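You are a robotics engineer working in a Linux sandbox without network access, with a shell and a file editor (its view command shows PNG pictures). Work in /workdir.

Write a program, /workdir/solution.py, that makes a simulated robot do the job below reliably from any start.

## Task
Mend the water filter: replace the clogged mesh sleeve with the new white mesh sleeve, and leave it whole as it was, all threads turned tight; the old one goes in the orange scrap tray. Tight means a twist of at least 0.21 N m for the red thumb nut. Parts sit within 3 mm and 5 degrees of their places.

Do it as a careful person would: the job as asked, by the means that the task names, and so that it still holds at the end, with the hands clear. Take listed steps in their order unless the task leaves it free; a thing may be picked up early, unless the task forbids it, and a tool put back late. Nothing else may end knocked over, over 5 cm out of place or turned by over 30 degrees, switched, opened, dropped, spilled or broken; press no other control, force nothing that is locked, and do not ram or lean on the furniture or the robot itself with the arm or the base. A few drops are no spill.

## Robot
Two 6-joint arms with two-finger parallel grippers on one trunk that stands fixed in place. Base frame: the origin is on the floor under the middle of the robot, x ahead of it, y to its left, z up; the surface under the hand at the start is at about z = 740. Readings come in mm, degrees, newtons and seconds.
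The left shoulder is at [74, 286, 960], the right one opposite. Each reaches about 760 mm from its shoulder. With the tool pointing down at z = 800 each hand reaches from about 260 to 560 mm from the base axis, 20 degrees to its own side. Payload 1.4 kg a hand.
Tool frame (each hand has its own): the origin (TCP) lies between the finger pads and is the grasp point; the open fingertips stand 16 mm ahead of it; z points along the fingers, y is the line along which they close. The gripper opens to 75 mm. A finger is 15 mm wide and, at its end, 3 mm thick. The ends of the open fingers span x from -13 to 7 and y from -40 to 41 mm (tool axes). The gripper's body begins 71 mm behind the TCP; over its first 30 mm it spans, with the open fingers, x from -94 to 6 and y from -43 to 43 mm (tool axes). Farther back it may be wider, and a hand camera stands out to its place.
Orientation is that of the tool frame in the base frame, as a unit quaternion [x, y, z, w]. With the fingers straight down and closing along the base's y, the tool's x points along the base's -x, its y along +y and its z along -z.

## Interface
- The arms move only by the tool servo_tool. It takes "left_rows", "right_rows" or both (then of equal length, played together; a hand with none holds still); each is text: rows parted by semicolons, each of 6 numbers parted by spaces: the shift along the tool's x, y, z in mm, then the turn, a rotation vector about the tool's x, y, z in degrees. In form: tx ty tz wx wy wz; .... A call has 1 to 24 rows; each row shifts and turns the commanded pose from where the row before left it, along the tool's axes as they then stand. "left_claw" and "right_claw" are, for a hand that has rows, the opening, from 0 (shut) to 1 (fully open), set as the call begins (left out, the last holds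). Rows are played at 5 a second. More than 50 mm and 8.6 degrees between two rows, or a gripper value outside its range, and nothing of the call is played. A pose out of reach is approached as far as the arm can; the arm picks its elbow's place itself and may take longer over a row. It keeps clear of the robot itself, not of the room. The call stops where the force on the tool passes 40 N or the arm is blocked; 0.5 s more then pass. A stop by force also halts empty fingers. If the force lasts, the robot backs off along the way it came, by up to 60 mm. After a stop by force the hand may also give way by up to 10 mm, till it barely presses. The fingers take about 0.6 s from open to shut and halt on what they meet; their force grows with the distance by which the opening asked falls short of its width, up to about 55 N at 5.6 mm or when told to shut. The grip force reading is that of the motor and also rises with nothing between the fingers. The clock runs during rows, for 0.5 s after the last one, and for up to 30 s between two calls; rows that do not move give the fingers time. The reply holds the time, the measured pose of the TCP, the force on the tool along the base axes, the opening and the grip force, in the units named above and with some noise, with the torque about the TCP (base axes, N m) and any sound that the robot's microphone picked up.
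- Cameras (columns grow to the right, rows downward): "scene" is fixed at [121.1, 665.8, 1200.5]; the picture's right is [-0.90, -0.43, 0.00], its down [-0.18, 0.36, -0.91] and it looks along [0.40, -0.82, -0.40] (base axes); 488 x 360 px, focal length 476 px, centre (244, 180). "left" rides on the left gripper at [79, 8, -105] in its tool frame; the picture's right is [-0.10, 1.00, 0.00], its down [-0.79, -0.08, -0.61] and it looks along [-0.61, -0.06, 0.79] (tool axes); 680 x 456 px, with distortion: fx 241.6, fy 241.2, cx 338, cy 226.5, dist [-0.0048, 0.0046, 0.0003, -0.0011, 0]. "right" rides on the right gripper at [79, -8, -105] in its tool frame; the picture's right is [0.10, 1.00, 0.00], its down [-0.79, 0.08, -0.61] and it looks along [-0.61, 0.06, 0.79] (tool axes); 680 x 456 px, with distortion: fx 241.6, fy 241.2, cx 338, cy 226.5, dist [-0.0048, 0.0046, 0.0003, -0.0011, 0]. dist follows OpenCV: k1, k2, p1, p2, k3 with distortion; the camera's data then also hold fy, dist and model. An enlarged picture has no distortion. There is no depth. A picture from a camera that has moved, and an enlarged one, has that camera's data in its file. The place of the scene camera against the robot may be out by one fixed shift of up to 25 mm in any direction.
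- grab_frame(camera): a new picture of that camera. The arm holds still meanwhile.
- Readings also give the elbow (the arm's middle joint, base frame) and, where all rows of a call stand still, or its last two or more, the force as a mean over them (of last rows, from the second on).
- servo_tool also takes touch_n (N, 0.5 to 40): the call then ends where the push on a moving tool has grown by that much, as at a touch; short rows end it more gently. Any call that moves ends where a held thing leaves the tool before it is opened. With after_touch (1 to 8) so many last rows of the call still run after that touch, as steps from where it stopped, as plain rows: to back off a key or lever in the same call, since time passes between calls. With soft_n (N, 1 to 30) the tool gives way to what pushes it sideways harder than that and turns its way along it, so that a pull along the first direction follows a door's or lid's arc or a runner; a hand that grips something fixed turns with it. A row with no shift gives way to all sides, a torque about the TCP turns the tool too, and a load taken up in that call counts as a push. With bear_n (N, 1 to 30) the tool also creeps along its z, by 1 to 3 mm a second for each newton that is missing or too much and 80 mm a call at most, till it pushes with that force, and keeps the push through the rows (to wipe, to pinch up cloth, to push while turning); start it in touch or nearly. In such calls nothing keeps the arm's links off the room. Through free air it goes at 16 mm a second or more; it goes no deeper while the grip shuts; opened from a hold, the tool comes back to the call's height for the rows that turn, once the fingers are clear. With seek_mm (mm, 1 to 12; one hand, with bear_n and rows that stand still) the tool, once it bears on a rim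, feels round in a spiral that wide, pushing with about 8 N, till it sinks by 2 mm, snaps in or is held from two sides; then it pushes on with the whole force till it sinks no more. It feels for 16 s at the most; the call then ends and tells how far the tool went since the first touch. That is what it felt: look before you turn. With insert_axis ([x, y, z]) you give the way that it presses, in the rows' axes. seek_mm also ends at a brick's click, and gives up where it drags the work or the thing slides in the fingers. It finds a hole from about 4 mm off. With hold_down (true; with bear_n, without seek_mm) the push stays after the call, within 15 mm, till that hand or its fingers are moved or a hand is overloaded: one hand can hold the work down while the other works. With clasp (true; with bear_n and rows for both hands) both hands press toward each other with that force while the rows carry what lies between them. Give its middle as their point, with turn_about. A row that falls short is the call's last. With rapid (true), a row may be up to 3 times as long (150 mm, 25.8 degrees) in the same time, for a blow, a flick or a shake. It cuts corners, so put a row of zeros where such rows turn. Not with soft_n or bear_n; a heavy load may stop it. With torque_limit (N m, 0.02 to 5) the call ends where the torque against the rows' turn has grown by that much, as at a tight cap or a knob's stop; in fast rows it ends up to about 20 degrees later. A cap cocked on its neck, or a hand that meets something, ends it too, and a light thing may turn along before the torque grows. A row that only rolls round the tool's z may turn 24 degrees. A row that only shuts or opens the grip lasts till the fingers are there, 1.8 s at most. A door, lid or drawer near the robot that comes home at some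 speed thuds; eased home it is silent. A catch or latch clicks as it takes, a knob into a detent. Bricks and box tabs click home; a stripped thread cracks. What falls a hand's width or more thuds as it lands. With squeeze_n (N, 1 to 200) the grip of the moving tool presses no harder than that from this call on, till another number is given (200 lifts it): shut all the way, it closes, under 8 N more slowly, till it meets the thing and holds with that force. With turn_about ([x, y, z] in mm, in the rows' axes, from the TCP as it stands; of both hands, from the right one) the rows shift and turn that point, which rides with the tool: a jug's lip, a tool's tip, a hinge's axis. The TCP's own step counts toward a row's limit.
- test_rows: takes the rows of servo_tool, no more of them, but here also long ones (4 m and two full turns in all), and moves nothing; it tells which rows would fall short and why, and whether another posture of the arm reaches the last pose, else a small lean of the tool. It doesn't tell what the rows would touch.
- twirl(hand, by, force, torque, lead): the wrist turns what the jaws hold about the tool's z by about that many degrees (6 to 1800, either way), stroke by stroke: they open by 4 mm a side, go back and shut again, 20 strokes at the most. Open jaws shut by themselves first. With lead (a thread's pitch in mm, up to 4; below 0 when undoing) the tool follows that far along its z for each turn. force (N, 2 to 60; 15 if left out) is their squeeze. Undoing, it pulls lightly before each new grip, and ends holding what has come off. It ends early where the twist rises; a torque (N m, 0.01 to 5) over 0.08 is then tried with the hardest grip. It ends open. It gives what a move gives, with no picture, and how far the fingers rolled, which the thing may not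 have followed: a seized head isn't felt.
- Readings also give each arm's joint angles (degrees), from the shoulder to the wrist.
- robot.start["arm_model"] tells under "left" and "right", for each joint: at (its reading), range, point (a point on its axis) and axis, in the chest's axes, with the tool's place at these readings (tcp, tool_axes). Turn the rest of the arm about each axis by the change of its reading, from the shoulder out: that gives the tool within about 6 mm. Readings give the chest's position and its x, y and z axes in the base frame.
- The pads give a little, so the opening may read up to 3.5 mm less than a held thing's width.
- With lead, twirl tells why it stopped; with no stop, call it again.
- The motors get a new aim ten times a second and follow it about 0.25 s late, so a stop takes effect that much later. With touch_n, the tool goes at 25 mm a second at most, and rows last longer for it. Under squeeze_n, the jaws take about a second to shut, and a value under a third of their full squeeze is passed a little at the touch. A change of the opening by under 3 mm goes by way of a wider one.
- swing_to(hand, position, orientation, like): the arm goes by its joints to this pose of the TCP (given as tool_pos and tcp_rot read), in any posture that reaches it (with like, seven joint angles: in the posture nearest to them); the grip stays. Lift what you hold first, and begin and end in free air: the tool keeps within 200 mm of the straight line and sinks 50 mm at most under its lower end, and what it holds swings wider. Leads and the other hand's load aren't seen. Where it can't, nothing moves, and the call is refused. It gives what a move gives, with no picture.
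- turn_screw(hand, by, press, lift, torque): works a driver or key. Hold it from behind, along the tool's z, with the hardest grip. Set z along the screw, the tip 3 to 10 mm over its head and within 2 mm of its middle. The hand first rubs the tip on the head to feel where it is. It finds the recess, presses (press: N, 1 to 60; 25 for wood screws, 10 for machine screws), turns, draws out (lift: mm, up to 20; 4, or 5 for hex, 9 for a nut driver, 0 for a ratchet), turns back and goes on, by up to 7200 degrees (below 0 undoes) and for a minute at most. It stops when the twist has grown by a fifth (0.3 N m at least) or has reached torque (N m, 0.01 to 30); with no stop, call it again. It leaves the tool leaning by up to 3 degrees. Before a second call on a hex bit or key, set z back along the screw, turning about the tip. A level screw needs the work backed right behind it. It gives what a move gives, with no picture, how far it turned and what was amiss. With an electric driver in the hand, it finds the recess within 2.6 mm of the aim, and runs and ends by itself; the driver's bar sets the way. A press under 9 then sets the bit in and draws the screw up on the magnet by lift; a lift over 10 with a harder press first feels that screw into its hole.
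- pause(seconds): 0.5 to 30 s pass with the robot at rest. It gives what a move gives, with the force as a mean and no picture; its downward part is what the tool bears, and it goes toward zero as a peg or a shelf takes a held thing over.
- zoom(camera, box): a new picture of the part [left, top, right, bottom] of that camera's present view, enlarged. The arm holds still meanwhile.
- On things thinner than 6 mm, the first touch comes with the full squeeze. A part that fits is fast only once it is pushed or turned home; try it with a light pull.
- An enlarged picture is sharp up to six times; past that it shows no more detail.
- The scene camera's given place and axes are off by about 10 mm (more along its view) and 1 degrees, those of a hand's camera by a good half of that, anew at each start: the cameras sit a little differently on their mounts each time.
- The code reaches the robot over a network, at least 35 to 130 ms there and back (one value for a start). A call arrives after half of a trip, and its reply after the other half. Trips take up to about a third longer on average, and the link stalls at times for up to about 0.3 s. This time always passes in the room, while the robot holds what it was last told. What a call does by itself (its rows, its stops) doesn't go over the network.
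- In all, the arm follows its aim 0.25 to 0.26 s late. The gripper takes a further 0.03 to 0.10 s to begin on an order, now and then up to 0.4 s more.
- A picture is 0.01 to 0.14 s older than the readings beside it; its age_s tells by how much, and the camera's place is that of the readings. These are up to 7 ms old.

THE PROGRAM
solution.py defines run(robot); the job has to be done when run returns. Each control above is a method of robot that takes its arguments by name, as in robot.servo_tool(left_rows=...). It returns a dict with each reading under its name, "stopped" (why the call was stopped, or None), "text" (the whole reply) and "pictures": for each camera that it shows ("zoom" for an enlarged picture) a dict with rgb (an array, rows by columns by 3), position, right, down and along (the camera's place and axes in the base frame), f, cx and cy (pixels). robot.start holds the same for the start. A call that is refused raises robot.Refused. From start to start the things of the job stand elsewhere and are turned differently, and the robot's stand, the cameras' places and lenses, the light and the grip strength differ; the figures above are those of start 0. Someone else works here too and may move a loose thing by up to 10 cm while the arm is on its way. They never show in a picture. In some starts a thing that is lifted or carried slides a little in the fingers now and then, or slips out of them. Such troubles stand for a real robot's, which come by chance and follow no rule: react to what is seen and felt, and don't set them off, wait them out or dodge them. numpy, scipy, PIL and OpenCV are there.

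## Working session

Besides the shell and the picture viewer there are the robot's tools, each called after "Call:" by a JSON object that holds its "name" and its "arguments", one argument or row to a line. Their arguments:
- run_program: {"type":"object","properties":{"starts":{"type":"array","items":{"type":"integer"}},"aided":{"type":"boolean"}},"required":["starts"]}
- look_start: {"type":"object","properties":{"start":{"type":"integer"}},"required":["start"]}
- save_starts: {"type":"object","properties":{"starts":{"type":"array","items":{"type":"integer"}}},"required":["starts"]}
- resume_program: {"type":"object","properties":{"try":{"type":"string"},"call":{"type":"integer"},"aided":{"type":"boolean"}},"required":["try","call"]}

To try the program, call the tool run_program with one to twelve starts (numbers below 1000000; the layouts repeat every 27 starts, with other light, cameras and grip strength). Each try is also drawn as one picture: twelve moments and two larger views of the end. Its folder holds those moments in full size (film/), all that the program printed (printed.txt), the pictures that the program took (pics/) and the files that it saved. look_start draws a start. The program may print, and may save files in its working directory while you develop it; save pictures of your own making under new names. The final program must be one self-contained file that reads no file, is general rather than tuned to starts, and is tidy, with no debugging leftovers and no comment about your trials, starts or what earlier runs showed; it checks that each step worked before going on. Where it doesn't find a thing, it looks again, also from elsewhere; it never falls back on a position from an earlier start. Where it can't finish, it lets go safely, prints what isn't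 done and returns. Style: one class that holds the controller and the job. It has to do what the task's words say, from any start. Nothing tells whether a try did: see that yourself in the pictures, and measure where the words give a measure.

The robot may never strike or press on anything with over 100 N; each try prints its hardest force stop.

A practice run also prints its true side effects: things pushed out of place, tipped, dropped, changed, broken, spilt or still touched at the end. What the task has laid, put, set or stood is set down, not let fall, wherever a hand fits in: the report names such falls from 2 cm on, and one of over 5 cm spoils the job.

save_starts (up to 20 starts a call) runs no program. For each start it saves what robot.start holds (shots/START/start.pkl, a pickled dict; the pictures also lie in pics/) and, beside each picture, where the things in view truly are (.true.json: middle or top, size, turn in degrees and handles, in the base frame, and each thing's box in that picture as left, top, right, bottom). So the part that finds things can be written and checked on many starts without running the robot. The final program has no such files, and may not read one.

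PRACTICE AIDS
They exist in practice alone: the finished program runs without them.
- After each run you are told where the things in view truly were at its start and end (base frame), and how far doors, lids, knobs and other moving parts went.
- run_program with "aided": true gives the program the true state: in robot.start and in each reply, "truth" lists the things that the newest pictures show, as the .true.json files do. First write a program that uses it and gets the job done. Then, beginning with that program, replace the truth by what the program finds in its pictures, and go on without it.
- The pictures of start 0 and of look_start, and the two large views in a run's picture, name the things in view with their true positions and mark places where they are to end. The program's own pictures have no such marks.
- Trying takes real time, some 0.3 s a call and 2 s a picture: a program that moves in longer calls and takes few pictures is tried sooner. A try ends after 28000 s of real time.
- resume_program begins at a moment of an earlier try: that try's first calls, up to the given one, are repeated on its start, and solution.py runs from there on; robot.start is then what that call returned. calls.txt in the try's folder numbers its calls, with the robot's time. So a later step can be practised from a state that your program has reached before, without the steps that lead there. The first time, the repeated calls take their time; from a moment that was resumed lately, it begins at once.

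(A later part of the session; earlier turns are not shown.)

```bash
cd /workdir; cat src/b_vision.py
```

```text
# ---------------------------------------------------------------- solids and their edges

def tube(colour, radius, low, high, bore=0.0, at=(0, 0), edges="tbs"):
    """An upright cylinder. Edges: top, bottom, sides, and the bore's inner rim."""
    return Bag(round=True, colour=colour, radius=radius, low=low, high=high, bore=bore,
               at=np.array(at, float), edges=edges)


def block(colour, low, high, edges=True):
    return Bag(round=False, colour=colour, low=np.array(low, float), high=np.array(high, float),
               edges=edges)


def ray_hits(solid, eye, rays):
    """How far along each ray from the eye the solid begins."""
    with np.errstate(all="ignore"):
        if solid.round:
            a, b = (solid.low - eye[2]) / rays[:, 2], (solid.high - eye[2]) / rays[:, 2]
            off = eye[:2] - solid.at
            square, along = (rays[:, :2] ** 2).sum(1), rays[:, :2] @ off

            def crossings(radius):
                root = np.sqrt(along ** 2 - square * (off @ off - radius ** 2))
                return (-along - root) / square, (-along + root) / square

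            near, far = crossings(solid.radius)
            near, far = np.maximum(np.minimum(a, b), near), np.minimum(np.maximum(a, b), far)
            if solid.bore:
                a, b = crossings(solid.bore)
                near = np.where((near > a) & (near < b), b, near)
        else:
            a, b = (solid.low - eye) / rays, (solid.high - eye) / rays
            near, far = np.minimum(a, b).max(1), np.maximum(a, b).min(1)
        return np.where((near < far) & (near > 0), near, np.inf)


def line_points(a, b, spacing):
    length = np.linalg.norm(b - a)
    count = max(2, int(length / spacing))
    share = (np.arange(count)[:, None] + 0.5) / count
    return np.hstack([a + (b - a) * share, np.tile((b - a) / length, (count, 1))])


def ring_points(centre, radius, height, spacing):
    count = max(16, int(2 * np.pi * radius / spacing))
    angle = np.arange(count) * 2 * np.pi / count
    x, y, zero = np.cos(angle), np.sin(angle), np.zeros(count)
    return np.column_stack([centre[0] + radius * x, centre[1] + radius * y, zero + height, -y, x, zero])


def outline(solid, eye, spacing):
    """Points on the solid's edges as seen from the eye, each with its tangent."""
    found = [np.zeros((0, 6))]
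    if solid.round:
        for edge, radius, height in (("t", solid.radius, solid.high), ("b", solid.radius, solid.low),
                                     ("i", solid.bore, solid.high)):
            if edge in solid.edges:
                found.append(ring_points(solid.at, radius, height, spacing))
        off = eye[:2] - solid.at
        if "s" in solid.edges and np.linalg.norm(off) > solid.radius:
            spread = np.arccos(solid.radius / np.linalg.norm(off))
            for angle in np.arctan2(off[1], off[0]) + np.array([-spread, spread]):
                xy = solid.at + solid.radius * np.array([np.cos(angle), np.sin(angle)])
                found.append(line_points(np.append(xy, solid.low), np.append(xy, solid.high), spacing))
    elif solid.edges:
        for corner in np.ndindex(2, 2, 2):
            start = np.where(corner, solid.high, solid.low)
            for axis in np.flatnonzero(np.array(corner) == 0):
                found.append(line_points(start, np.where(np.arange(3) == axis, solid.high, start), spacing))
    return np.vstack(found)


def project(view, points):
    """Pixels of points in the camera's frame."""
    return points[..., :2] / np.maximum(points[..., 2:], 1e-6) * view.f + view.centre


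def cast(view, bodies, pixels):
    """Depth and number (-1 for none) of the first solid at each pixel; bodies are (solids, pose)."""
    rays = np.column_stack([(pixels - view.centre) / view.f, np.ones(len(pixels))])
    hits = np.array([ray_hits(solid, inv(T)[:3, 3], rays @ T[:3, :3]) for solids, T in bodies for solid in solids])
    depth = hits.min(0)
    return depth, np.where(np.isfinite(depth), hits.argmin(0), -1)


def edge_pixels(view, T, edges):
    """Pixels and picture normals of edge points, and which of them lie in the picture."""
    points = apply(T, edges[:, :3])
    pixels = project(view, points)
    along = project(view, apply(T, edges[:, :3] + 0.1 * edges[:, 3:])) - pixels
    normals = along[:, ::-1] * [-1, 1] / np.maximum(np.linalg.norm(along, axis=1), 1e-9)[:, None]
    inside = (points[:, 2] > 20) & (pixels > 4).all(1) & (pixels < view.size - 5).all(1)
    return pixels, normals, inside


def sample(image, pixels):
    maps = np.asarray(pixels, np.float32)
    return cv2.remap(image, maps, None, cv2.INTER_LINEAR, borderMode=cv2.BORDER_REPLICATE)


def solid_edges(view, solids, T, others=()):
    """The visible edges of a body at pose T in the camera, with the change of colour across each."""
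    eye = inv(T)[:3, 3]
    spacing = np.clip(5 * np.linalg.norm(eye) / view.f, 0.8, 2.5)
    outlines = [outline(solid, eye, spacing) for solid in solids]
    edges = np.vstack(outlines)
    owner = np.repeat(np.arange(len(solids)), [len(o) for o in outlines])
    pixels, normals, keep = edge_pixels(view, T, edges)
    bodies = [(solids, T), *others]
    depth = apply(T, edges[:, :3])[:, 2]
    before_depth, before = cast(view, bodies, pixels - 2 * normals)
    after_depth, after = cast(view, bodies, pixels + 2 * normals)
    keep &= cast(view, bodies, pixels)[0] > depth - 0.3
    keep &= ((before == owner) | (after == owner)) & (np.minimum(before_depth, after_depth) > depth - 8)
    keep &= sample(view.hidden, pixels[None])[0] == 0
    colours = np.array([COLOURS[s.colour] for body, _ in bodies for s in body] + [COLOURS["steel"]])
    change = colours[after] - colours[before]
    size = np.linalg.norm(change, axis=1)
    return Bag(points=edges[keep, :3], pixels=pixels[keep], normals=normals[keep],
               change=(change / np.maximum(size, 1e-6)[:, None])[keep], signed=size[keep] > 0.1)


def finger_edges(view, T):
    """The outline of both black fingers, for the tool at pose T in the camera."""
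    edges = []
    for side in (1, -1):
        corners = (FINGER + [0, view.opening / 2, 0]) * [1, side, 1]
        edges += [line_points(a, b, 0.8)[1:-1] * [1, 1, 1, side, side, side] for a, b in zip(corners, corners[1:])]
    edges = np.vstack(edges)
    pixels, normals, keep = edge_pixels(view, T, edges)
    return Bag(points=edges[keep, :3], pixels=pixels[keep], normals=normals[keep],
               change=np.tile([1.0, 0, 0], (keep.sum(), 1)), signed=np.ones(keep.sum(), bool))


def finger_mask(view, T):
    """Where the fingers and the gripper hide the picture."""
    mask = np.zeros(view.rgb.shape[:2], np.uint8)
    shapes = [GRIPPER] + [(np.vstack([FINGER, FINGER_ROOT]) + [0, view.opening / 2, 0]) * [1, side, 1]
                          for side in (1, -1)]
    for corners in shapes:
        cv2.fillPoly(mask, [np.round(project(view, apply(T, corners))).astype(np.int32)], 255)
    return cv2.dilate(mask, np.ones((3, 3), np.uint8), iterations=2 + int(view.f / 200))


def slab_mask(view, camera):
    """Where the dark slab hides the table from a camera above it; the picture tells just where its front edge is."""
    front, top = SLAB[0].high[[0, 2]]
    if camera[0, 3] > front:
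        return 0
    rows, columns = np.indices(view.rgb.shape[:2])
    rays = np.dstack([(np.dstack([columns, rows]) - view.centre) / view.f, np.ones(rows.shape)]) @ camera[:3, :3].T
    ahead = np.ceil(camera[0, 3] + rays[..., 0] * (camera[2, 3] - top) / np.maximum(-rays[..., 2], 1e-6))
    grey = view.smooth.mean(2)
    dark = grey < 0.65 * np.percentile(grey, 90)
    beyond = [x for x in np.arange(front - 25, front + 10) if (ahead == x).any() and dark[ahead == x].mean() < 0.9]
    return (ahead <= min(beyond, default=front)).astype(np.uint8)


# ---------------------------------------------------------------- fitting edges to a picture

def tints(rgb):
    """Brightness, redness and yellowness, on a scale that doesn't depend on the light."""
    return np.log(rgb + 25) @ np.array([[1 / 3, 1, 0.5], [1 / 3, -1, 0.5], [1 / 3, 0, -1]], np.float32)


def edge_response(view, edges, reach, run=1):
    """The picture's slope across each edge, reach pixels either way, and how edge-like it is over a run of points."""
    across = edges.pixels[:, None] + edges.normals[:, None] * np.arange(-reach - 1, reach + 2)[None, :, None]
    along = edges.normals[:, None, ::-1] * [1.5, -1.5]
    profile = sum(sample(view.smooth, across + k * along) for k in (-1, 0, 1)) / 3
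    tint = tints(profile)
    rise = cv2.blur(tint[:, 2:] - tint[:, :-2], (1, run))
    response = np.where(edges.signed[:, None], (rise * edges.change[:, None]).sum(2), np.abs(rise[..., 0]))
    return profile[:, 2:] - profile[:, :-2], response


def match_edges(view, edges, reach):
    """For each edge point, the distance along its normal to the picture's edge, and that edge's strength."""
    slope, response = edge_response(view, edges, reach + 3)
    middle, offsets = response[:, 3:-3], np.arange(-reach, reach + 1)
    peak = (middle >= response[:, 2:-4]) & (middle >= response[:, 4:-2])
    score = peak * np.sqrt(np.maximum(middle, 0)) * np.exp(-0.5 * (offsets / (0.8 * reach)) ** 2)
    row, best = np.arange(len(score)), score.argmax(1) + 3
    strength = np.where(score.max(1) > 0, response[row, best], 0)
    steep = (slope * slope[row, best][:, None]).sum(2)
    best = best + np.argmax([steep[row, best + k] for k in range(-2, 3)], 0) - 2
    a, b, c = (steep[row, best + k] for k in (-1, 0, 1))
    return best - reach - 3 + np.clip(0.5 * (a - c) / np.minimum(a - 2 * b + c, -1e-9), -0.5, 0.5), strength


def best_shift(view, edges, reach):
    """The shift of all edges in the picture, up to reach pixels, at which they match best."""
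    span = int(1.5 * reach) + 3
    response = np.clip(edge_response(view, edges, span, 5)[1], -0.05, 0.15) * np.where(edges.signed, 1, 0.5)[:, None]
    response = cv2.GaussianBlur(response.astype(np.float32), (9, 1), 2)
    grid = np.arange(-reach, reach + 1, 2.0)
    shifts = np.stack(np.meshgrid(grid, grid), -1).reshape(-1, 2)
    columns = np.round(shifts @ edges.normals.T + span).astype(int)
    return shifts[response[np.arange(len(response)), columns].sum(1).argmax()]


def fit_edges(view, edges_at, T, sigma, slack, noise=2.0):
    """Refines the pose T of a body in the camera until its edges lie on the picture's.

    sigma is the doubt about T along and about the body's axes, slack how far off (mm) it may be in the picture.
    The result's share tells how many of the edges were met; info and force are the fit's normal equations.
    """
    prior, stiffness, failed = T, np.diag(1 / np.square(sigma)), Bag(T=T, share=0.0, score=0.0)
    edges = edges_at(T)
    if len(edges.points) < 12:
        return failed
    scale = view.f / apply(T, edges.points)[:, 2].mean()
    if slack * scale > 8:
        T = pose(np.append(best_shift(view, edges, int(min(slack * scale, 110))) / scale, 0)) @ T
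    for reach in (20, 14, 10, 7, 5, 3, 3)[0 if slack > 12 else 2:]:
        edges = edges_at(T)
        if len(edges.points) < 12:
            return failed
        distance, strength = match_edges(view, edges, reach)
        found = edges.pixels + edges.normals * distance[:, None]
        trust = np.clip(strength / 0.15, 0, 1) * (strength > 0.03) * np.where(edges.signed, 1, 0.4) / noise ** 2
        for turn in range(4):
            points = apply(T, edges.points)
            miss = ((found - project(view, points)) * edges.normals).sum(1)
            pull = np.column_stack([edges.normals, -(edges.normals * points[:, :2]).sum(1) / points[:, 2]])
            pull = (pull * view.f / points[:, 2:]) @ T[:3, :3]
            J = np.hstack([pull, np.cross(edges.points, pull) * DEG])
            weight = trust / (1 + (miss / max(reach / (2 + turn), 0.8)) ** 2) ** 2
            info, force = J.T @ (J * weight[:, None]), J.T @ (weight * miss)
            change = np.linalg.solve(info + stiffness, force - stiffness @ unstep(inv(prior) @ T))
            T = T @ step(change)
    good = (np.abs(miss) < max(1.5, 0.35 * scale)) & (strength > 0.04)
    share = good[edges.signed].mean() if edges.signed.sum() >= 12 else 0.0
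    return Bag(T=T, share=share, score=share + good.mean(), info=info, force=force - info @ change)


def top_view(view, height, low, high):
    """The picture laid on the plane at this height, one pixel a mm from low to high (x, y), and what of it was seen."""
    x, y = np.meshgrid(np.arange(low[0], high[0]), np.arange(low[1], high[1]), indexing="ij")
    points = apply(inv(view.camera), np.stack([x, y, np.full(x.shape, height)], -1))
    pixels = project(view, points)
    seen = (points[..., 2] > 30) & (pixels > 0).all(2) & (pixels < view.size - 1).all(2)
    return tints(sample(view.smooth, pixels)), seen & (sample(view.hidden, pixels) == 0)


def disc_score(tint, seen, colour, inner, outer):
    """At each place of a top view, how well the circle of radius inner has this colour against that of radius outer."""
    level = np.where(seen, tint @ (np.array(COLOURS[colour]) / np.linalg.norm(COLOURS[colour])), np.nan)
    pad = int(max(inner, outer)) + 1
    level = np.pad(level.astype(np.float32), pad, constant_values=np.nan)
    total = 0
    for angle in np.arange(24) * np.pi / 12:
        a, b = (pad + np.round(r * np.array([np.cos(angle), np.sin(angle)])).astype(int) for r in (inner, outer))
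        rise = level[a[0]:, a[1]:][:seen.shape[0], :seen.shape[1]] - level[b[0]:, b[1]:][:seen.shape[0], :seen.shape[1]]
        total = total + np.clip(np.nan_to_num(rise) / (0.4 * np.linalg.norm(COLOURS[colour])), -1, 1)
    return total / 24


def peaks(score, least, count):
    """The best places of a score map, at least 15 pixels apart."""
    score = cv2.GaussianBlur(score.astype(np.float32), (0, 0), 1.0)
    places = np.argwhere((score >= cv2.dilate(score, np.ones((31, 31), np.uint8))) & (score > least))
    return places[np.argsort(-score[tuple(places.T)])][:count]


def mark(colour, height, on, offs, y=0.0):
    """A level disc or ring on a part: its colour and place, a radius on it and radii off it."""
    return Bag(colour=colour, height=height, on=on, offs=offs, y=y)


def likely_places(view, marks, slack=1, floor=TABLE, count=4):
    """The upright poses on this floor at which a picture best shows these marks."""
    maps = []
    for m in marks:
        tint, seen = top_view(view, floor + m.height, *AREA)
        score = np.mean([disc_score(tint, seen, m.colour, m.on, off) for off in m.offs], 0).astype(np.float32)
        score = cv2.GaussianBlur(np.maximum(score, 0) ** 2, (0, 0), 1.0)
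        spread = cv2.GaussianBlur(cv2.dilate(score, np.ones((slack, slack), np.uint8)), (0, 0), 2)
        maps.append(0.2 * score + 0.8 * spread)
    yaws = np.arange(-90, 90, 4) if any(m.y for m in marks) else np.zeros(1)
    scores = np.array([np.mean([np.roll(score, np.round(m.y * np.array([np.sin(a), -np.cos(a)])).astype(int), (0, 1))
                                for m, score in zip(marks, maps)], 0) for a in yaws * DEG])
    return [upright((*(cell + AREA[0]), floor), yaws[scores[:, cell[0], cell[1]].argmax()])
            for cell in peaks(scores.max(0), 0.09, count)]
```

```bash
cd /workdir; cat src/d_ctrl.py
```

```text
# ---------------------------------------------------------------- helpers of the controller

def eased(rows):
    """Shares of a way, for about so many rows at full pace, with a gentle end."""
    count = int(1.5 * rows) + 1
    return np.sin(np.arange(1, count + 1) / count * np.pi / 2)


def moved(solids, shift):
    """The same solids, shifted."""
    out = [Bag(**vars(solid)) for solid in solids]
    for solid in out:
        if solid.round:
            solid.at, solid.low, solid.high = solid.at + shift[:2], solid.low + shift[2], solid.high + shift[2]
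        else:
            solid.low, solid.high = solid.low + shift, solid.high + shift
    return out


def skin_of(solids):
    """Points on the rims of the tubes and all over the blocks."""
    points = []
    for s in solids:
        if s.round:
            points += [ring_points(s.at, s.radius, z, 1e3)[:, :3] for z in (s.low, s.high)]
        else:
            points.append(list(product(*(np.linspace(a, b, 2 + int((b - a) / 15)) for a, b in zip(s.low, s.high)))))
    return np.vstack(points)


def bottom_of(thing, T):
    return apply(T, thing.skin)[:, 2].min()


def grounded(thing, T):
    """The same pose of a part, raised or lowered until it rests on the table."""
    return raised(T, TABLE - bottom_of(thing, T))


def tumbles(thing, spot):
    """The poses in which a part may lie on the table with its middle over this spot."""
    return [grounded(thing, upright(spot, yaw) @ pose(turn=(0, lean, 0)) @ pose((0, 0, -thing.top / 2)))
            for lean in thing.leans for yaw in np.linspace(0, 360, int(1 + 17 * np.sin(lean * DEG)), False)]


def grasp_point(thing, T):
    """Where a part at this pose is held: at its grip, but so high that the fingertips clear the table."""
    return np.maximum(apply(T, (0, 0, thing.grip)), [-np.inf, -np.inf, bottom_of(thing, T) + 11])


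def grasp_pose(thing, T, yaw, tilt):
    return hand_pose(grasp_point(thing, T), yaw, tilt) @ pose((0, 0, -thing.depth))


def distance_to(bodies, points):
    """How near any of the points comes to any of the bodies (solids, pose); below 0 if inside."""
    nearest = np.inf
    for solids, T in bodies:
        local = apply(inv(T), points)
        for s in solids:
            if s.round:
                gaps = np.column_stack([np.linalg.norm(local[:, :2] - s.at, axis=1) - s.radius,
                                        np.maximum(s.low - local[:, 2], local[:, 2] - s.high)])
            else:
                gaps = np.maximum(s.low - local, local - s.high)
            nearest = min(nearest, (np.linalg.norm(np.maximum(gaps, 0), axis=1) + np.minimum(gaps.max(1), 0)).min())
    return nearest


def hand_points(opening):
    """Points on the outside of the fingers, the gripper and its camera, in the tool's frame."""
    points = [[x, side * (opening / 2 + y), z] for z, back, thick in FINGER_SLICES for side in (1, -1)
              for x in np.linspace(back, 7, 4) for y in (0, thick)]
    points += [[x, y, z] for x in (-94, -60, -25, 8) for y in (-50, -17, 17, 50) for z in (-66, -105)]
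    points += [[x, y, z] for x in (35, 66, 110) for y in (-24, 0, 24) for z in (-95, -140)]
    return np.array(points, float)


def bare_table(view):
    """Which cells of the work area show smooth, bare steel."""
    tint, seen = top_view(view, TABLE, *AREA)
    tint = cv2.GaussianBlur(tint, (0, 0), 1.5)
    rough = np.linalg.norm(np.dstack([cv2.Sobel(tint, -1, 1, 0), cv2.Sobel(tint, -1, 0, 1)]), axis=2) / 8
    smooth = seen & (rough < 0.02)
    middle = np.s_[60:380, 170:-170]
    if smooth[middle].sum() < 2000:
        return np.zeros_like(smooth)
    off = tint - np.median(tint[middle][smooth[middle]], 0)
    return smooth & (off[..., 0] > -0.6) & (np.abs(off[..., 1:]).max(2) < 0.14)


def hide(view, points):
    """Counts the part of a picture that these points span as hidden."""
    pixels = np.clip(project(view, apply(inv(view.camera), points)), -1e4, 1e4)
    hull = cv2.convexHull(np.round(pixels).astype(np.int32))
    cv2.polylines(cv2.fillPoly(view.hidden, [hull], 255), [hull], True, 255, 9)


def tray_place(view):
    """Where a picture shows the orange tray, or None."""
    levels = []
    for height in (4, 30):
        tint, seen = top_view(view, TABLE + height, *AREA)
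        red, yellow = tint[..., 1], tint[..., 2]
        levels.append(np.where((red > 0.33) & (yellow > 0.45) & (red < 0.95 * yellow), 1.0, -1.0) * seen)
    level = cv2.resize(np.min(levels, 0), None, fx=0.5, fy=0.5, interpolation=cv2.INTER_AREA).astype(np.float32)
    cells = np.dstack([*np.mgrid[-100:101:2, -100:101:2], np.zeros((101, 101))])
    best = (0.3, None)
    for yaw in range(-90, 90, 6):
        inside = (np.abs(apply(upright((0, 0, 0), -yaw), cells)[..., :2]) < TRAY["solids"][0].high[:2]).all(2)
        score = cv2.filter2D(level, -1, (inside / inside.sum()).astype(np.float32), borderType=cv2.BORDER_CONSTANT)
        if score.max() > best[0]:
            middle = np.argwhere(score > score.max() - 0.01).mean(0)
            best = (score.max(), upright((*(2 * middle + AREA[0]), TABLE), yaw))
    return best[1]


def make_thing(name, kind, seat):
    """A part is in the hand of arm (at grasp), on the filter (at rest) or on the table (at T)."""
    fitted = name not in ("new sleeve", "tray")
    return Bag(name=name, **kind, round=all(s.round for s in kind["solids"]), seat=pose(seat), untouched=fitted,
               handled=fitted, rest=pose(seat) if fitted else None, T=None, arm=None, grasp=None, reserved=None,
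               last_seen=PIVOT[:2, 3], fallen=False, skin=skin_of(kind["solids"]))


def true_tool(arm, q, sense, errors):
    """Where the tool really is at these joint readings, given the arm's errors (stand, joints, camera)."""
    return PIVOT @ step(errors[:6]) @ inv(PIVOT) @ forward(arm, q + errors[6:12] + BACKLASH * sense)


def true_mount(arm, errors):
    return step(errors[12:]) @ arm.mount


def calibrate(arm):
    """Fits the arm's errors to all that its camera has seen of its own fingers and of the filter."""
    def misses(errors):
        back = inv(true_mount(arm, errors))
        return np.array([unstep(s.back @ back @ (np.eye(4) if s.target is None else
                                                 inv(true_tool(arm, s.q, s.sense, errors)) @ s.target))
                         for s in arm.sightings])

    for turn in range(4):
        miss = misses(arm.errors)
        slopes = np.stack([(misses(arm.errors + 0.01 * e) - miss) / 0.01 for e in np.eye(18)], -1)
        info, force = np.diag(DOUBT ** -2.0), -arm.errors / DOUBT ** 2
        for s, m, J in zip(arm.sightings, miss, slopes):
            weight = 1 / (1 + m @ s.info @ m / 60) if turn > 1 else 1
            info, force = info + weight * J.T @ s.info @ J, force + weight * J.T @ (s.force - s.info @ m)
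        arm.errors = arm.errors + np.linalg.solve(info, force)


class Job:
    """The controller of both arms, and the job.

    Of an arm, q are the joint readings, want the angles it is meant to have, order those it was told
    to have, and aim the commanded pose. An InterruptedError names a thing that is no longer where it
    was; a RuntimeError tells why a step can't be done as planned.
    """

    def __init__(self, robot):
        self.robot = robot
        self.arms = {hand: self.make_arm(hand) for hand in HANDS}
        self.filter = None
        self.bare = np.zeros(AREA[1] - AREA[0], bool)
        self.things = {name: make_thing(name, *part) for name, part in PARTS.items()}

    def make_arm(self, hand):
        start = self.robot.start
        model, picture = start["arm_model"][hand], start["pictures"][hand]
        home, limits, points, axes = (np.array(model[key], float)[JOINTS] for key in ("at", "range", "point", "axis"))
        reading = from_quaternion(start[hand + "_tool_pos"], start[hand + "_tcp_rot"])
        camera = frame([picture["right"], picture["down"], picture["along"]], picture["position"])
        arm = Bag(hand=hand, home=home, limits=limits, points=points + CHEST,
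                  axes=axes / np.linalg.norm(axes, axis=1)[:, None],
                  tool=frame(model["tool_axes"], model["tcp"] + CHEST), mount=inv(reading) @ camera,
                  lens=Bag(f=picture["f"], centre=np.array([picture["cx"], picture["cy"]])),
                  frame_size=np.array(picture["rgb"].shape[1::-1]), errors=np.zeros(18), sightings=[],
                  barred=[], sense=np.zeros(6), parked=False, adrift=False,
                  opening=start[hand + "_opening"], aim=reading)
        arm.q = inverse(arm, reading, home)
        arm.want, arm.order = arm.q.copy(), arm.q.copy()
        return arm

    # ------------------------------------------------------------ moving

    def note(self, mover, reply):
        """Takes in the readings after a move of this arm; tells whether it went through."""
        for hand, arm in self.arms.items():
            rough = np.array(reply[hand + "_joint angles"])[JOINTS]
            q = inverse(arm, from_quaternion(reply[hand + "_tool_pos"], reply[hand + "_tcp_rot"]), rough)
            q = rough if q is None else q
            travel = q - arm.q
            arm.sense = np.clip(arm.sense + np.sign(travel) * np.maximum(np.abs(travel) - 0.04, 0) / 0.13, -1, 1)
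            arm.q, arm.opening = q, reply[hand + "_opening"]
            arm.force, arm.moment = np.array(reply[hand + "_force"]), np.array(reply[hand + "_moment"])
        stopped = bool(reply["stopped"]) or "out of reach" in reply["text"]
        if stopped:
            self.halt(mover)
        for thing in self.things.values():
            if thing.arm and not self.holds(thing.arm, thing):
                raise InterruptedError(thing.name)
        return not stopped

    def halt(self, arm):
        arm.want, arm.order, arm.aim, arm.adrift = arm.q, arm.q, forward(arm, arm.q), True

    def tool(self, arm, q=None):
        return true_tool(arm, arm.q if q is None else q, arm.sense, arm.errors)

    def solve(self, arm, goal, near=None):
        """The joint readings at which the tool really is at the goal, or None if that is out of reach."""
        goal = PIVOT @ inv(step(arm.errors[:6])) @ inv(PIVOT) @ goal
        if near is None:
            towards = goal[:2, 3] - arm.points[0, :2]
            heading = np.arctan2(towards[1], towards[0]) / DEG
            turn = wrap(heading - yaw_of(goal) + 180)
            near = np.array([heading, 30, 70, 80, 90, turn]) * [arm.axes[0, 2], 1, 1, 1, 1, arm.axes[0, 2]]
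        offset = arm.errors[6:12] + BACKLASH * arm.sense
        q = inverse(arm, goal, near + offset)
        return None if q is None else q - offset

    def reach(self, arm, goal, near=None):
        q = self.solve(arm, goal, near)
        if q is None:
            raise RuntimeError("a pose is out of the %s arm's reach" % arm.hand)
        return q

    def room(self, arm, q):
        """By how many degrees the joints stay clear of their limits and of a stretched elbow."""
        if q is None:
            return -90.0
        return min((q - arm.limits[:, 0]).min(), (arm.limits[:, 1] - q).min(), q[2] - 28)

    def send(self, arm, orders, opening=None, **options):
        """Plays a list of joint orders as rows."""
        rows, longest = [], 3 if options.get("rapid") else 1
        for order in np.clip(orders, arm.limits[:, 0] + 0.4, arm.limits[:, 1] - 0.4):
            whole = unstep(inv(arm.aim) @ forward(arm, order))
            count = int(max(np.linalg.norm(whole[:3]) / 46, np.linalg.norm(whole[3:]) / 8.2) / longest) + 1
            for share in np.arange(1, count + 1) / count:
                row = np.round(unstep(inv(arm.aim) @ forward(arm, arm.order + share * (order - arm.order))), 3)
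                rows.append(" ".join("%.3f" % value for value in row))
                arm.aim = arm.aim @ step(row)
            arm.order = order
        if opening is not None:
            options[arm.hand + "_claw"] = float(np.clip(opening / FULL_OPENING, 0, 1))
        calls = [{arm.hand + "_rows": ";".join(rows[k:k + 24])} for k in range(0, len(rows), 24)]
        try:
            return all(self.note(arm, self.robot.servo_tool(**call, **options)) for call in calls)
        except (InterruptedError, self.robot.Refused):
            self.halt(arm)
            raise

    def anchor(self, arm):
        """Gives the robot the commanded pose anew; rows only add up, so it drifts, and a stop leaves it uncertain."""
        arm.adrift = False
        with suppress(self.robot.Refused):
            reply = self.robot.swing_to(hand=arm.hand, position=list(arm.aim[:3, 3]),
                                        orientation=quaternion_of(arm.aim), like=list(np.insert(arm.order, 2, 0)))
            self.note(arm, reply)

    def follow(self, arm, path, rest=1, **options):
        """Moves through a list of joint angles, each joint's order leading by what its friction holds back."""
        orders, lead = [], arm.order - arm.want
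        for q in path:
            lead = np.clip(lead + 2.5 * (q - arm.want), SAG - LAG, SAG + LAG)
            arm.want = q
            orders.append(q + lead)
        return self.send(arm, orders + orders[-1:] * rest, **options)

    def line(self, arm, q, goal, pace):
        """Joint angles from q straight to the goal, about pace mm apart and closer at the end."""
        start, path = self.tool(arm, q), []
        whole = unstep(inv(start) @ goal)
        for share in eased(max(np.linalg.norm(whole[:3]), 4 * np.linalg.norm(whole[3:])) / pace):
            q = self.reach(arm, start @ step(share * whole), q)
            path.append(q)
        return path

    def glide(self, arm, goal, pace=15.0, **options):
        return self.follow(arm, self.line(arm, arm.want, goal, pace), **options)

    def lift(self, arm, height, pace=15.0, **options):
        return self.glide(arm, raised(self.tool(arm, arm.want), height), pace, **options)

    def swing(self, arm, q, **options):
        """Moves joint by joint to these angles; for ways through free air."""
        start = arm.want
        way = np.linalg.norm(forward(arm, q)[:3, 3] - forward(arm, start)[:3, 3])
        shares = eased(max(way / 40, np.abs(q - start).max() / 8))
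        return self.follow(arm, [start + share * (q - start) for share in shares], **options)

    def vantage(self, arm, position, yaw, least_tilt=0):
        """Joint angles for a look from this place, the hand leaning as far as its reach calls for; or None."""
        for tilt in range(least_tilt, 36, 7):
            q = self.solve(arm, hand_pose(position, yaw, tilt))
            if self.room(arm, q) > 2:
                return q
        return None

    def aim(self, arm, goal, points=((0, 0, 0),), tolerance=1.0, rise=10.0):
        """Comes down onto the goal, and again with a corrected aim until these points of the tool are on it.

        The joints stick and jump in small moves, but a longer move repeats well.
        """
        shift, gain, before = np.zeros(6), 0.6, np.zeros(2)
        for _ in range(4):
            target = pose(goal[:3, 3]) @ step(shift) @ pose(-goal[:3, 3]) @ goal
            path = self.line(arm, arm.want, raised(target, rise), 15)
            self.follow(arm, path + self.line(arm, path[-1], target, 4))
            miss = apply(goal, points) - apply(self.tool(arm), points)
            if np.linalg.norm(miss[:, :2], axis=1).max() < tolerance and abs(miss[:, 2].mean()) < 2.5:
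                return
            if miss.mean(0)[:2] @ before < 0:
                gain /= 2
            before = miss.mean(0)[:2]
            shift[:3] += [gain, gain, 0.6] * miss.mean(0)
            shift[5] += 0.6 * wrap(yaw_of(goal) - yaw_of(self.tool(arm))) * (len(points) > 1)

    def grip(self, arm, opening, **options):
        rows = 2 + int(abs(opening - arm.opening) / 25)
        return self.send(arm, [arm.order] * rows, opening, **options)

    # ------------------------------------------------------------ looking

    def camera(self, arm):
        return self.tool(arm) @ true_mount(arm, arm.errors)

    def look(self, arm, points=None, margin=12):
        """A picture by this hand's camera, enlarged to these points with a margin in mm."""
        low, high = np.zeros(2), arm.frame_size
        if points is not None:
            local = apply(inv(self.camera(arm)), points)
            pixels = np.clip(project(arm.lens, local), 0, arm.frame_size)
            pad = margin * arm.lens.f / max(local[:, 2].mean(), 50)
            middle = (pixels.min(0) + pixels.max(0)) / 2
            half = np.maximum(np.ptp(pixels, axis=0) / 2 + pad, arm.frame_size / 11)
            half = np.minimum((half / arm.frame_size).max(), 0.5) * arm.frame_size
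            middle = np.clip(middle, half, arm.frame_size - half)
            low, high = middle - half, middle + half
        picture = self.robot.zoom(camera=arm.hand, box=[int(round(v)) for v in (*low, *high)])["pictures"]["zoom"]
        view = Bag(rgb=picture["rgb"], smooth=cv2.GaussianBlur(picture["rgb"].astype(np.float32), (0, 0), 0.7),
                   f=picture["f"], centre=np.array([picture["cx"], picture["cy"]]) - 0.5,
                   size=np.array(picture["rgb"].shape[1::-1]), opening=arm.opening, camera=self.camera(arm))
        mount = true_mount(arm, arm.errors)
        view.hidden = finger_mask(view, inv(mount)) | slab_mask(view, forward(arm, arm.q) @ mount)
        return view

    def learn(self, arm, fit, target):
        """Adds a fitted pose, of the filter or (without a target) of the fingers, to the arm's calibration."""
        soften = np.linalg.inv(np.eye(6) + fit.info @ STRAY * (0.05 if target is None else 1))
        arm.sightings.append(Bag(back=inv(fit.T), info=soften @ fit.info, force=soften @ fit.force,
                                 target=target, q=arm.q, sense=arm.sense))
        calibrate(arm)
```

```bash
cd /workdir; cat dev/harness.py dev/sol_drop.py dev/sol_dev.py dev/t33.py dev/t6.py dev/dry.py; cat dev/t34.py
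```

```text
import pickle, sys, os, time, numpy as np, cv2
import job
from job import *
np.set_printoptions(linewidth=200,suppress=True,precision=2)
class Proxy:
    def __init__(s,r,n=0): s.r=r;s.n=n;s.start=r.start;s.Refused=r.Refused;s.truth=r.start.get('truth');s.log=[];s.last=r.start
    def __getattr__(s,name):
        f=getattr(s.r,name)
        def call(**kw):
            s.n+=1;out=f(**kw)
            if name in('zoom','grab_frame'): s.truth=out.get('truth')
            if 'left_tool_pos' in out: s.last=out
            s.log.append((s.n,name,kw,{k:v for k,v in out.items() if k!='pictures'}))
            if out.get('stopped') and 'torque' not in out['stopped']: print('  #%d STOPPED'%s.n,out['stopped'][:110].replace('; the commanded pose is now the measured one',''))
            for l in out.get('text','').split('\n'):
                if any(w in l for w in('sound','heard','thud','click','crack')): print('  #%d'%s.n,l)
            return out
        return call
    def things(s,*names):
        t=s.truth
        if isinstance(t,dict): t=t.get('things',[])
        return [(x['name'],x.get('centre'),x.get('yaw'),x.get('tilt')) for x in t or [] if not names or any(n in x['name'] for n in names)]
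PX=[None]
def draw(view,fit):
    im=view.rgb.copy()
    if hasattr(view,'hidden'):
        c,_=cv2.findContours(view.hidden,cv2.RETR_LIST,cv2.CHAIN_APPROX_SIMPLE);cv2.drawContours(im,c,-1,(90,90,200),1)
    if hasattr(fit,'edges'):
        for u,g,sg in zip(fit.edges.pixels,fit.good,fit.edges.signed):
            cv2.circle(im,tuple((u*16).astype(int)),16,((0,255,0) if sg else (0,255,255)) if g else (255,0,255),-1,cv2.LINE_AA,4)
    cv2.putText(im,'%.2f'%fit.share,(5,450),0,.6,(255,255,0),2)
    return im
_fit=job.fit_edges;CNT={}
def fit_logged(view,*a,**k):
    fit=_fit(view,*a,**k)
    if fit.share>0 and len(a[0](fit.T).points)>3:
        fit.edges=a[0](fit.T);d,st=match_edges(view,fit.edges,3);fit.good=(np.abs(d)<max(1.5,.35*view.f/fit.T[2,3]))&(st>.04)
    if PX[0] is not None and fit.score>1.1 and CNT.get(getattr(view,'n',0),0)<4:
        n=getattr(view,'n',PX[0].n);CNT[n]=CNT.get(n,0)+1
        cv2.imwrite('fit_%03d_%d.jpg'%(n,CNT[n]),draw(view,fit)[...,::-1])
    return fit
job.fit_edges=fit_edges=fit_logged
class Dev(Job):
    def look(s,arm,*a,**k):
        v=Job.look(s,arm,*a,**k);v.n=s.robot.n
        pickle.dump(dict(hand=arm.hand,f=v.f,centre=v.centre,opening=v.opening,camera=v.camera,q=arm.q,sense=arm.sense,errors=arm.errors,mount=true_mount(arm,arm.errors),filter=s.filter,truth=s.robot.truth),open('view_%03d.pkl'%v.n,'wb'));cv2.imwrite('view_%03d.png'%v.n,v.rgb[...,::-1])
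        return v
    def fit_body(s,view,solids,T,sigma,slack,others=()):
        f=Job.fit_body(s,view,solids,T,sigma,slack,others)
        name=next((t.name for t in s.things.values() if t.solids is solids),'filter')
        held=name!='filter' and s.things[name].arm is not None
        with open('fits.txt','a') as o: print(getattr(view,'n',0),name+'*'*held,'%.2f'%f.share,'lean %.1f'%lean_of(f.place),'d',(f.place[:3,3]-T[:3,3]).round(1),'at',f.place[:3,3].round(1),'yaw %.1f'%yaw_of(f.place),file=o)
        return f
    def pick(s,t,plan):
        print('#%d pick'%s.robot.n,t.name,plan.arm.hand,'%.2f'%plan.merit,plan.tilt,np.round(plan.yaws),s.place_of(t)[:3,3].round(),file=open('marks.txt','a'));Job.pick(s,t,plan)
    def nut_plan(s,nut):
        p=Job.nut_plan(s,nut);print('#%d'%s.robot.n,nut.name,p.arm.hand,p.tilt,round(p.low),round(p.high),round(p.front),file=open('marks.txt','a'));return p
    def tighten(s,plan,h):
        n=s.robot.n;out=Job.tighten(s,plan,h)
        print('#%d twists at %.2f'%(n,h),np.array([l[3][plan.arm.hand+'_moment'][2] for l in s.robot.log if l[0]>n+1])[-3:],out[1],file=open('marks.txt','a'));return out
    def sits(s,arm,t):
        ok=Job.sits(s,arm,t);print('#%d'%s.robot.n,t.name,'sits',ok,apply(t.rest,(0,0,t.top))-apply(t.seat,(0,0,t.top)),'lean %.1f yaw %.1f'%(lean_of(t.rest),yaw_of(t.rest)),file=open('marks.txt','a') if ok else sys.stdout);return ok
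    def ease_off(s,arm,h):
        if h>0: print('#%d blocked'%s.robot.n,s.held(arm).name,'%.1f'%s.height_of(s.held(arm)))
        Job.ease_off(s,arm,h)
    def wiggle(s,arm):
        t=s.held(arm);h=s.height_of(t);Job.wiggle(s,arm);print('#%d wiggle'%s.robot.n,t.name,'%.1f %.1f'%(h,s.height_of(t)))
    def review(s,arm):
        b={n:t.T[:2,3].copy() for n,t in s.things.items() if t.T is not None};n=s.robot.n
        out=Job.review(s,arm)
        if s.robot.n-n>1: print('#%d review %d calls'%(n,s.robot.n-n),[(k,b[k].round(),s.things[k].T[:2,3].round()) for k in b if np.abs(b[k]-s.things[k].T[:2,3]).max()>.1],file=sys.stdout if out else open('marks.txt','a'))
        return out
    def aim(s,arm,goal,points=((0,0,0),),tolerance=1.0,rise=10.):
        n=s.robot.n;Job.aim(s,arm,goal,points,tolerance,rise);miss=apply(goal,points)-apply(s.tool(arm),points)
        print(n,s.robot.n-n,tolerance,'%.2f %.2f'%(np.linalg.norm(miss[:,:2],axis=1).max(),miss[:,2].mean()),file=open('aims.txt','a'))
    def forget(s,t):
        s.mark('lost');Job.forget(s,t)
    def persist(s,action,t):
        s.k=getattr(s,'k',-1)+1
        if s.k==0: s.mark('cal')
        s.mark('s%d'%s.k)
        def logged(t):
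            try: return action(t)
            except (RuntimeError,s.robot.Refused) as e: print('#%d ERROR'%s.robot.n,e);raise
            except InterruptedError: raise
            except Exception:
                import traceback;traceback.print_exc(file=sys.stdout);raise
        Job.persist(s,logged,t)
    def measure_grasp(s,t):
        g=t.grasp;Job.measure_grasp(s,t);d=apply(t.grasp,(0,0,t.grip))-apply(g,(0,0,t.grip));a=np.arccos(min(t.grasp[:3,2]@g[:3,2],1))/DEG
        if np.linalg.norm(d)>3.5 or a>4: print('#%d SLID'%s.robot.n,t.name,d,'%.1f'%a)
    def mark(s,name):
        if name=='lost': name+=str(s.robot.n)
        print('MARK',name,s.robot.n,'t',s.robot.last['time'],file=open('marks.txt','a'))
        pickle.dump((s.robot.n,{k:v for k,v in vars(s).items() if k!='robot'}),open('mark_%s.pkl'%name,'wb'))
    def show(s,arm,tag=''):
        T=s.tool(arm);off=unstep(inv(forward(arm,arm.want))@forward(arm,arm.q));W=s.tool(arm,arm.want)
        print('#%d'%s.robot.n,tag,arm.hand,'tcp',T[:3,3],'off',T[:3,3]-W[:3,3],off[3:],'lag',arm.order-arm.q,'F',arm.force,'M',arm.moment,'op',arm.opening,s.robot.last[arm.hand+'_finger_force'])
def begin(robot,cls=Dev,resume=None):
    p=PX[0]=Proxy(robot)
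    if resume is None: return cls(p)
    p.n,state=pickle.load(open('/workdir/runs/%s/mark_%s.pkl'%resume,'rb'))
    j=cls.__new__(cls);vars(j).update(state);j.robot=p
    old=j.things;j.things={n:make_thing(n,*part) for n,part in PARTS.items()}
    for n,o in old.items():
        t=j.things[n]
        if hasattr(o,'rest'):
            for k in vars(o):
                if k in('rest','T','arm','grasp','untouched','fallen','handled','reserved','last_seen') or not hasattr(t,k): setattr(t,k,getattr(o,k))
        elif o.seat is None: t.rest=None;t.untouched=False;t.T=o.T;t.arm=o.arm;t.grasp=o.grasp
    return j
def finish(j): pickle.dump(j.robot.log,open('log.pkl','wb'))
def load_view(run,n):
    import glob
    d=pickle.load(open('/workdir/runs/%s/view_%03d.pkl'%(run,n),'rb'));v=Bag(**d)
    v.rgb=cv2.imread('/workdir/runs/%s/view_%03d.png'%(run,n))[...,::-1].copy()
    v.smooth=cv2.GaussianBlur(v.rgb.astype('f'),(0,0),.7);v.size=np.array(v.rgb.shape[1::-1]);v.hidden=finger_mask(v,inv(v.mount));v.n=n
    return v
def tile(ims,out='/workdir/dev/m.png',cols=3,scale=1):
    h=max(i.shape[0] for i in ims);w=max(i.shape[1] for i in ims);rows=(len(ims)+cols-1)//cols
    M=np.zeros((h*rows,w*cols,3),'uint8')
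    for k,i in enumerate(ims): M[(k//cols)*h:(k//cols)*h+i.shape[0],(k%cols)*w:(k%cols)*w+i.shape[1]]=i
    cv2.imwrite(out,cv2.resize(M,None,fx=scale,fy=scale,interpolation=cv2.INTER_AREA)[...,::-1])
import sys,traceback,os; sys.path.insert(0,'/workdir/dev')
from harness import *
class Drop(Dev):
    def pick(s,t,plan):
        seated=t.rest is not None
        Dev.pick(s,t,plan)
        done=vars(s).setdefault('dropped',set())
        if not seated and t.name not in done:
            done.add(t.name);arm=plan.arm
            h=s.rng.choice([10,25,45])
            s.lift(arm,h,10);P=s.place_of(t)
            s.robot.servo_tool(**{arm.hand+'_rows':'0 0 0 0 0 0;0 0 0 0 0 0',arm.hand+'_claw':min((t.width+5)/75,1)})
            v=s.look(arm,apply(upright((*P[:2,3],TABLE)),skin_of(t.solids)),45)
            print('#%d DROPPED'%s.robot.n,t.name,'from %.0f'%(P[2,3]-TABLE))
            cv2.imwrite('drop_%s.png'%t.name.replace(' ',''),v.rgb[...,::-1])
            s.grip(arm,0)
    def search(s,t):
        s.n_search=getattr(s,'n_search',0)+1
        if s.n_search>7: raise KeyError('enough')
        Dev.search(s,t)
    def review(s,arm):
        t=s.things['new sleeve'];s.nr=getattr(s,'nr',0)+1
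        if s.nr in(1,3): t.T=pose((*s.rng.uniform(-60,60,2),0))@t.T
        b={n:t.T[:2,3].copy() for n,t in s.things.items() if t.T is not None};n=s.robot.n
        Dev.review(s,arm)
        print('#%d review %d calls'%(n,s.robot.n-n),[(k,b[k].round(),s.things[k].T[:2,3].round()) for k in b if np.abs(b[k]-s.things[k].T[:2,3]).max()>.1],'FAKED'*(s.nr in(1,3)))
def run(robot):
    j=begin(robot,Drop);j.rng=np.random.default_rng(int(os.getcwd().split('start')[-1]))
    try: j.mend();j.mark('done')
    except Exception: traceback.print_exc(file=sys.stdout)
    finally: finish(j)
import sys,traceback; sys.path.insert(0,'/workdir/dev')
from harness import *
def run(robot):
    j=begin(robot)
    try: j.mend();j.mark('done')
    except Exception: traceback.print_exc(file=sys.stdout)
    finally: finish(j)
from t6 import *
ims=[]
def test(run,mark,n,name,xy,slack=6,yaw=0):
    j=state(run,mark);v=load_view(run,n);j.filter=v.filter;j.look=lambda *a,**k:v;t=j.things[name];t.arm=None;t.T=None
    fits=[]
    def fb(*a):
        f=Job.fit_body(j,*a);fits.append(f);return f
    j.fit_body=fb
    t0=time.time();t.fallen=True;f=j.fit_resting(None,t,upright((*xy,TABLE),yaw),TABLE,slack+6,[0]);f=j.fit_resting(None,t,f.place,TABLE,4,[0])
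    other=max((g for g in fits if lean_of(inv(g.place)@f.place)>25),key=lambda g:g.score)
    print(run,n,name,'%.2f %.2f'%(f.share,f.score),apply(f.place,(0,0,t.top/2)),'bottom %.1f lean %.0f head %.0f'%(bottom_of(t,f.place),lean_of(f.place),np.arctan2(f.place[1,2],f.place[0,2])/DEG),'| next %.2f lean %.0f bottom %.1f'%(other.score,lean_of(other.place),bottom_of(t,other.place)),'%.1fs'%(time.time()-t0),flush=True);ims.append(draw(v,f))
    return j,t,f
if __name__=='__main__':
    for n in(151,335):
        j,t,f=test('035_start5239','s8',n,'left nut',(377,-33));t.T=f.place;p=j.righting_plan(t);print(p and (p.merit,p.arm.hand,p.tilt,p.yaws))
    for n in(100,391):
        j,t,f=test('036_start5243','s9',n,'right nut',(342,-123));t.T=f.place;t0=time.time();p=j.righting_plan(t);print(p and (p.merit,p.arm.hand,p.tilt,p.yaws),time.time()-t0)
    test('036_start5245','s1',94,'right nut',(267,-138))
    tile(ims+[np.dstack([j.bare*np.uint8(255)]*3)[:456,80:760]],cols=3,scale=.9)
from harness import *
import glob
def state(run,name):
    j=Dev.__new__(Dev);vars(j).update(pickle.load(open('/workdir/runs/%s/mark_%s.pkl'%(run,name),'rb'))[1])
    for n,t in j.things.items():
        new=make_thing(n,*PARTS[n])
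        for k,v in vars(new).items():
            if k in('solids','skin','marks','leans') or not hasattr(t,k): setattr(t,k,v)
    return j
if __name__=='__main__':
  for s in(0,2,12,20,3,10,7,26):
    j=state('017_start%d'%s,'cal');print(s,j.filter[:3,3],j.things['new sleeve'].T[:3,3],j.things['tray'].T[:3,3])
    for n in('right nut','left nut'):
        t=j.things[n];(low,high),a=j.nut_plan(t);print('  ',n,a.hand,round(low),round(high),[round(j.room(a,j.solve(a,raised(j.grasp_pose(t,j.place_of(t),low,15),z)))) for z in(0,25,55,70,90)],[round(j.room(a,j.solve(a,raised(j.grasp_pose(t,j.place_of(t),(low+high)/2,15),z)))) for z in(0,25,55,70,90,130)])
  print(a.limits)
# planning dry run: kinematic robot, perfect sight
import sys,traceback
from t6 import *
class Fake:
    n=0;last={'time':0};Refused=KeyError
class Dry(Job):
    def persist(s,a,t): s.k0=getattr(s,'k0',-1)+1;s.stage='s%d'%s.k0;Job.persist(s,a,t)
    def send(s,arm,orders,opening=None,**o):
        for q in orders:
            assert q is not None
            s.minroom=min(s.minroom,min((q-arm.limits[:,0]).min(),(arm.limits[:,1]-q).min()))
        arm.order=orders[-1];arm.q=arm.want.copy();s.calls+=1
        if opening is not None: arm.opening=opening if opening>0 else 29.3
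        for t in s.things.values():
            if t.arm is arm: arm.opening=t.width
        arm.moment=np.array([0,0,0.])
        if 'torque_limit' in o:
            s.k=getattr(s,'k',0)+1
            return s.k%3!=0
        return True
    def holds(s,a,t): return True
    def tighten(s,plan,h):
        Job.tighten(s,plan,h);s.notes.append('N%s%d:%d'%(plan.arm.hand[0],plan.tilt,plan.high-plan.low));return 24,True
    def lower(s,arm,way,beyond=7.):
        s.lift(arm,-way-(beyond if beyond==10 else 0),4);return 0
    def route(s,arm,goal,op):
        t0=time.time();e=Job.route(s,arm,goal,op);s.rt=max(getattr(s,'rt',0),time.time()-t0);return e
    def anchor(s,a): pass
    def sight_filter(s,*a): pass
    def measure_grasp(s,t): pass
    def locate(s,arm,t,g,slack=6):
        if t.name in s.moves and t.T is not None and s.stage in('s5','s6','s7','s8','s9'):
            s.moves.remove(t.name);s.new=s.moved_place(t);s.gone=True
        return not getattr(s,'gone',0)
    def moved_place(s,t):
        for _ in range(200):
            a=s.rng.uniform(0,7);T=pose(s.rng.uniform(50,100)*np.array([np.cos(a),np.sin(a),0]))@t.T
            if s.ok(t,T): return T
        return t.T
    def ok(s,t,T,gap=15):
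        return 185<T[0,3]<590 and abs(T[1,3])<380 and distance_to(s.bodies([t.name]),apply(T,skin_of(t.solids)))>gap
    def survey(s,arm): return None
    def drags_sleeve(s,t): return False
    def review(s,arm): return False
    def spot(s,arm,t,v):
        if t.name!='tray': t.T=s.new;s.gone=False
        return True
    def spot_seated(s,*a): return False
    def sits(s,arm,t): t.rest=t.seat.copy();return True
    def get_bearings(s,a): pass
    def pick(s,t,plan):
        s.notes.append('%s:%s%d'%(t.name[:5],plan.arm.hand[0],plan.tilt));Job.pick(s,t,plan)
RUNS=['020_start%d'%s for s in(19,1,5,14,15,16,17,18,22,23,24,25)]+['017_start%d'%s for s in(0,2,12,20,3,10,7,26)]+['018_start%d'%s for s in(4,6,8,9,11,13)]
def one(seed):
    rng=np.random.default_rng(seed);st=RUNS[seed%len(RUNS)]
    j=Dry.__new__(Dry);vars(j).update(vars(state(st,'cal')));j.rng=rng;j.robot=Fake
    old=j.things;j.things={n:make_thing(n,*p) for n,p in PARTS.items()}
    for n in('tray','new sleeve'): j.things[n].T=old[n].T
    j.minroom=99;j.calls=0;j.notes=[];j.stage=''
    for a in j.arms.values(): a.q=a.want.copy();a.barred=[]
    if seed>=26:
        x,y=(j.filter[:2,3]-AREA[0]).astype(int);j.bare=j.bare.copy();j.bare[x-75:x+100,y-115:y+105]=True
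        x,y=(j.things['new sleeve'].T[:2,3]-AREA[0]).astype(int);j.bare[max(x-35,45):x+65,max(y-45,95):y+40]=True
        for _ in range(100):
            F=j.filter;j.filter=upright((rng.uniform(365,525),rng.uniform(-115,75),740),rng.uniform(-12,12))
            if distance_to([(BODY,j.filter)],apply(j.things['tray'].T,skin_of(TRAY['solids'])))>25: break
            j.filter=F
        t=j.things['new sleeve']
        for _ in range(300):
            T=upright((rng.uniform(210,575),rng.uniform(-305,5),740))
            if j.ok(t,T,30): t.T=T;break
    j.moves=['new sleeve']+[['cover','strainer','left nut','right nut'][rng.integers(4)]]*(seed%2)
    info='%d %s F%s yaw %.0f S%s'%(seed,st,j.filter[:2,3].round(),yaw_of(j.filter),j.things['new sleeve'].T[:2,3].round())
    import io,contextlib
    try:
        o=io.StringIO()
        with contextlib.redirect_stdout(o): j.mend()
        res='ok' if 'mended' in o.getvalue() else 'FAIL '+o.getvalue()
    except Exception as e:
        res='FAIL %s %r '%(j.stage,e)+'>'.join(f.name for f in traceback.extract_tb(e.__traceback__)[3:])+' new %s'%getattr(j,'new',np.zeros((4,4)))[:2,3].round()
    return j,'%s %s rt %.1f room %.1f calls %d %s'%(info,res,j.rt,j.minroom,j.calls,' '.join(n for n in j.notes if not n.endswith('15') or n[0]=='N'))
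if __name__=='__main__':
    for seed in range(int(sys.argv[1]),int(sys.argv[2])): print(one(seed)[1],flush=True)
from t33 import *
j,t,f=test('035_start5239','s8',335,'left nut',(377,-33));t.T=T=f.place;print(j.filter[:3,3],grasp_point(t,T))
for arm in j.arms.values():
  for yaw,s in((-3,1),(177,-1)):
    for tilt in(0,9,18,28,37):
        tool=grasp_pose(t,T,yaw,s*tilt);q=j.solve(arm,tool)
        print(arm.hand,yaw,s*tilt,round(j.room(arm,q)),q is not None and round(j.clearance(arm,q,t.width+16,[t.name],lifts=(0,25,50)),1),round(j.merit(arm,t,T,yaw,s*tilt),2),round(j.steep_merit(arm,t,T,yaw,s*tilt),2))
```

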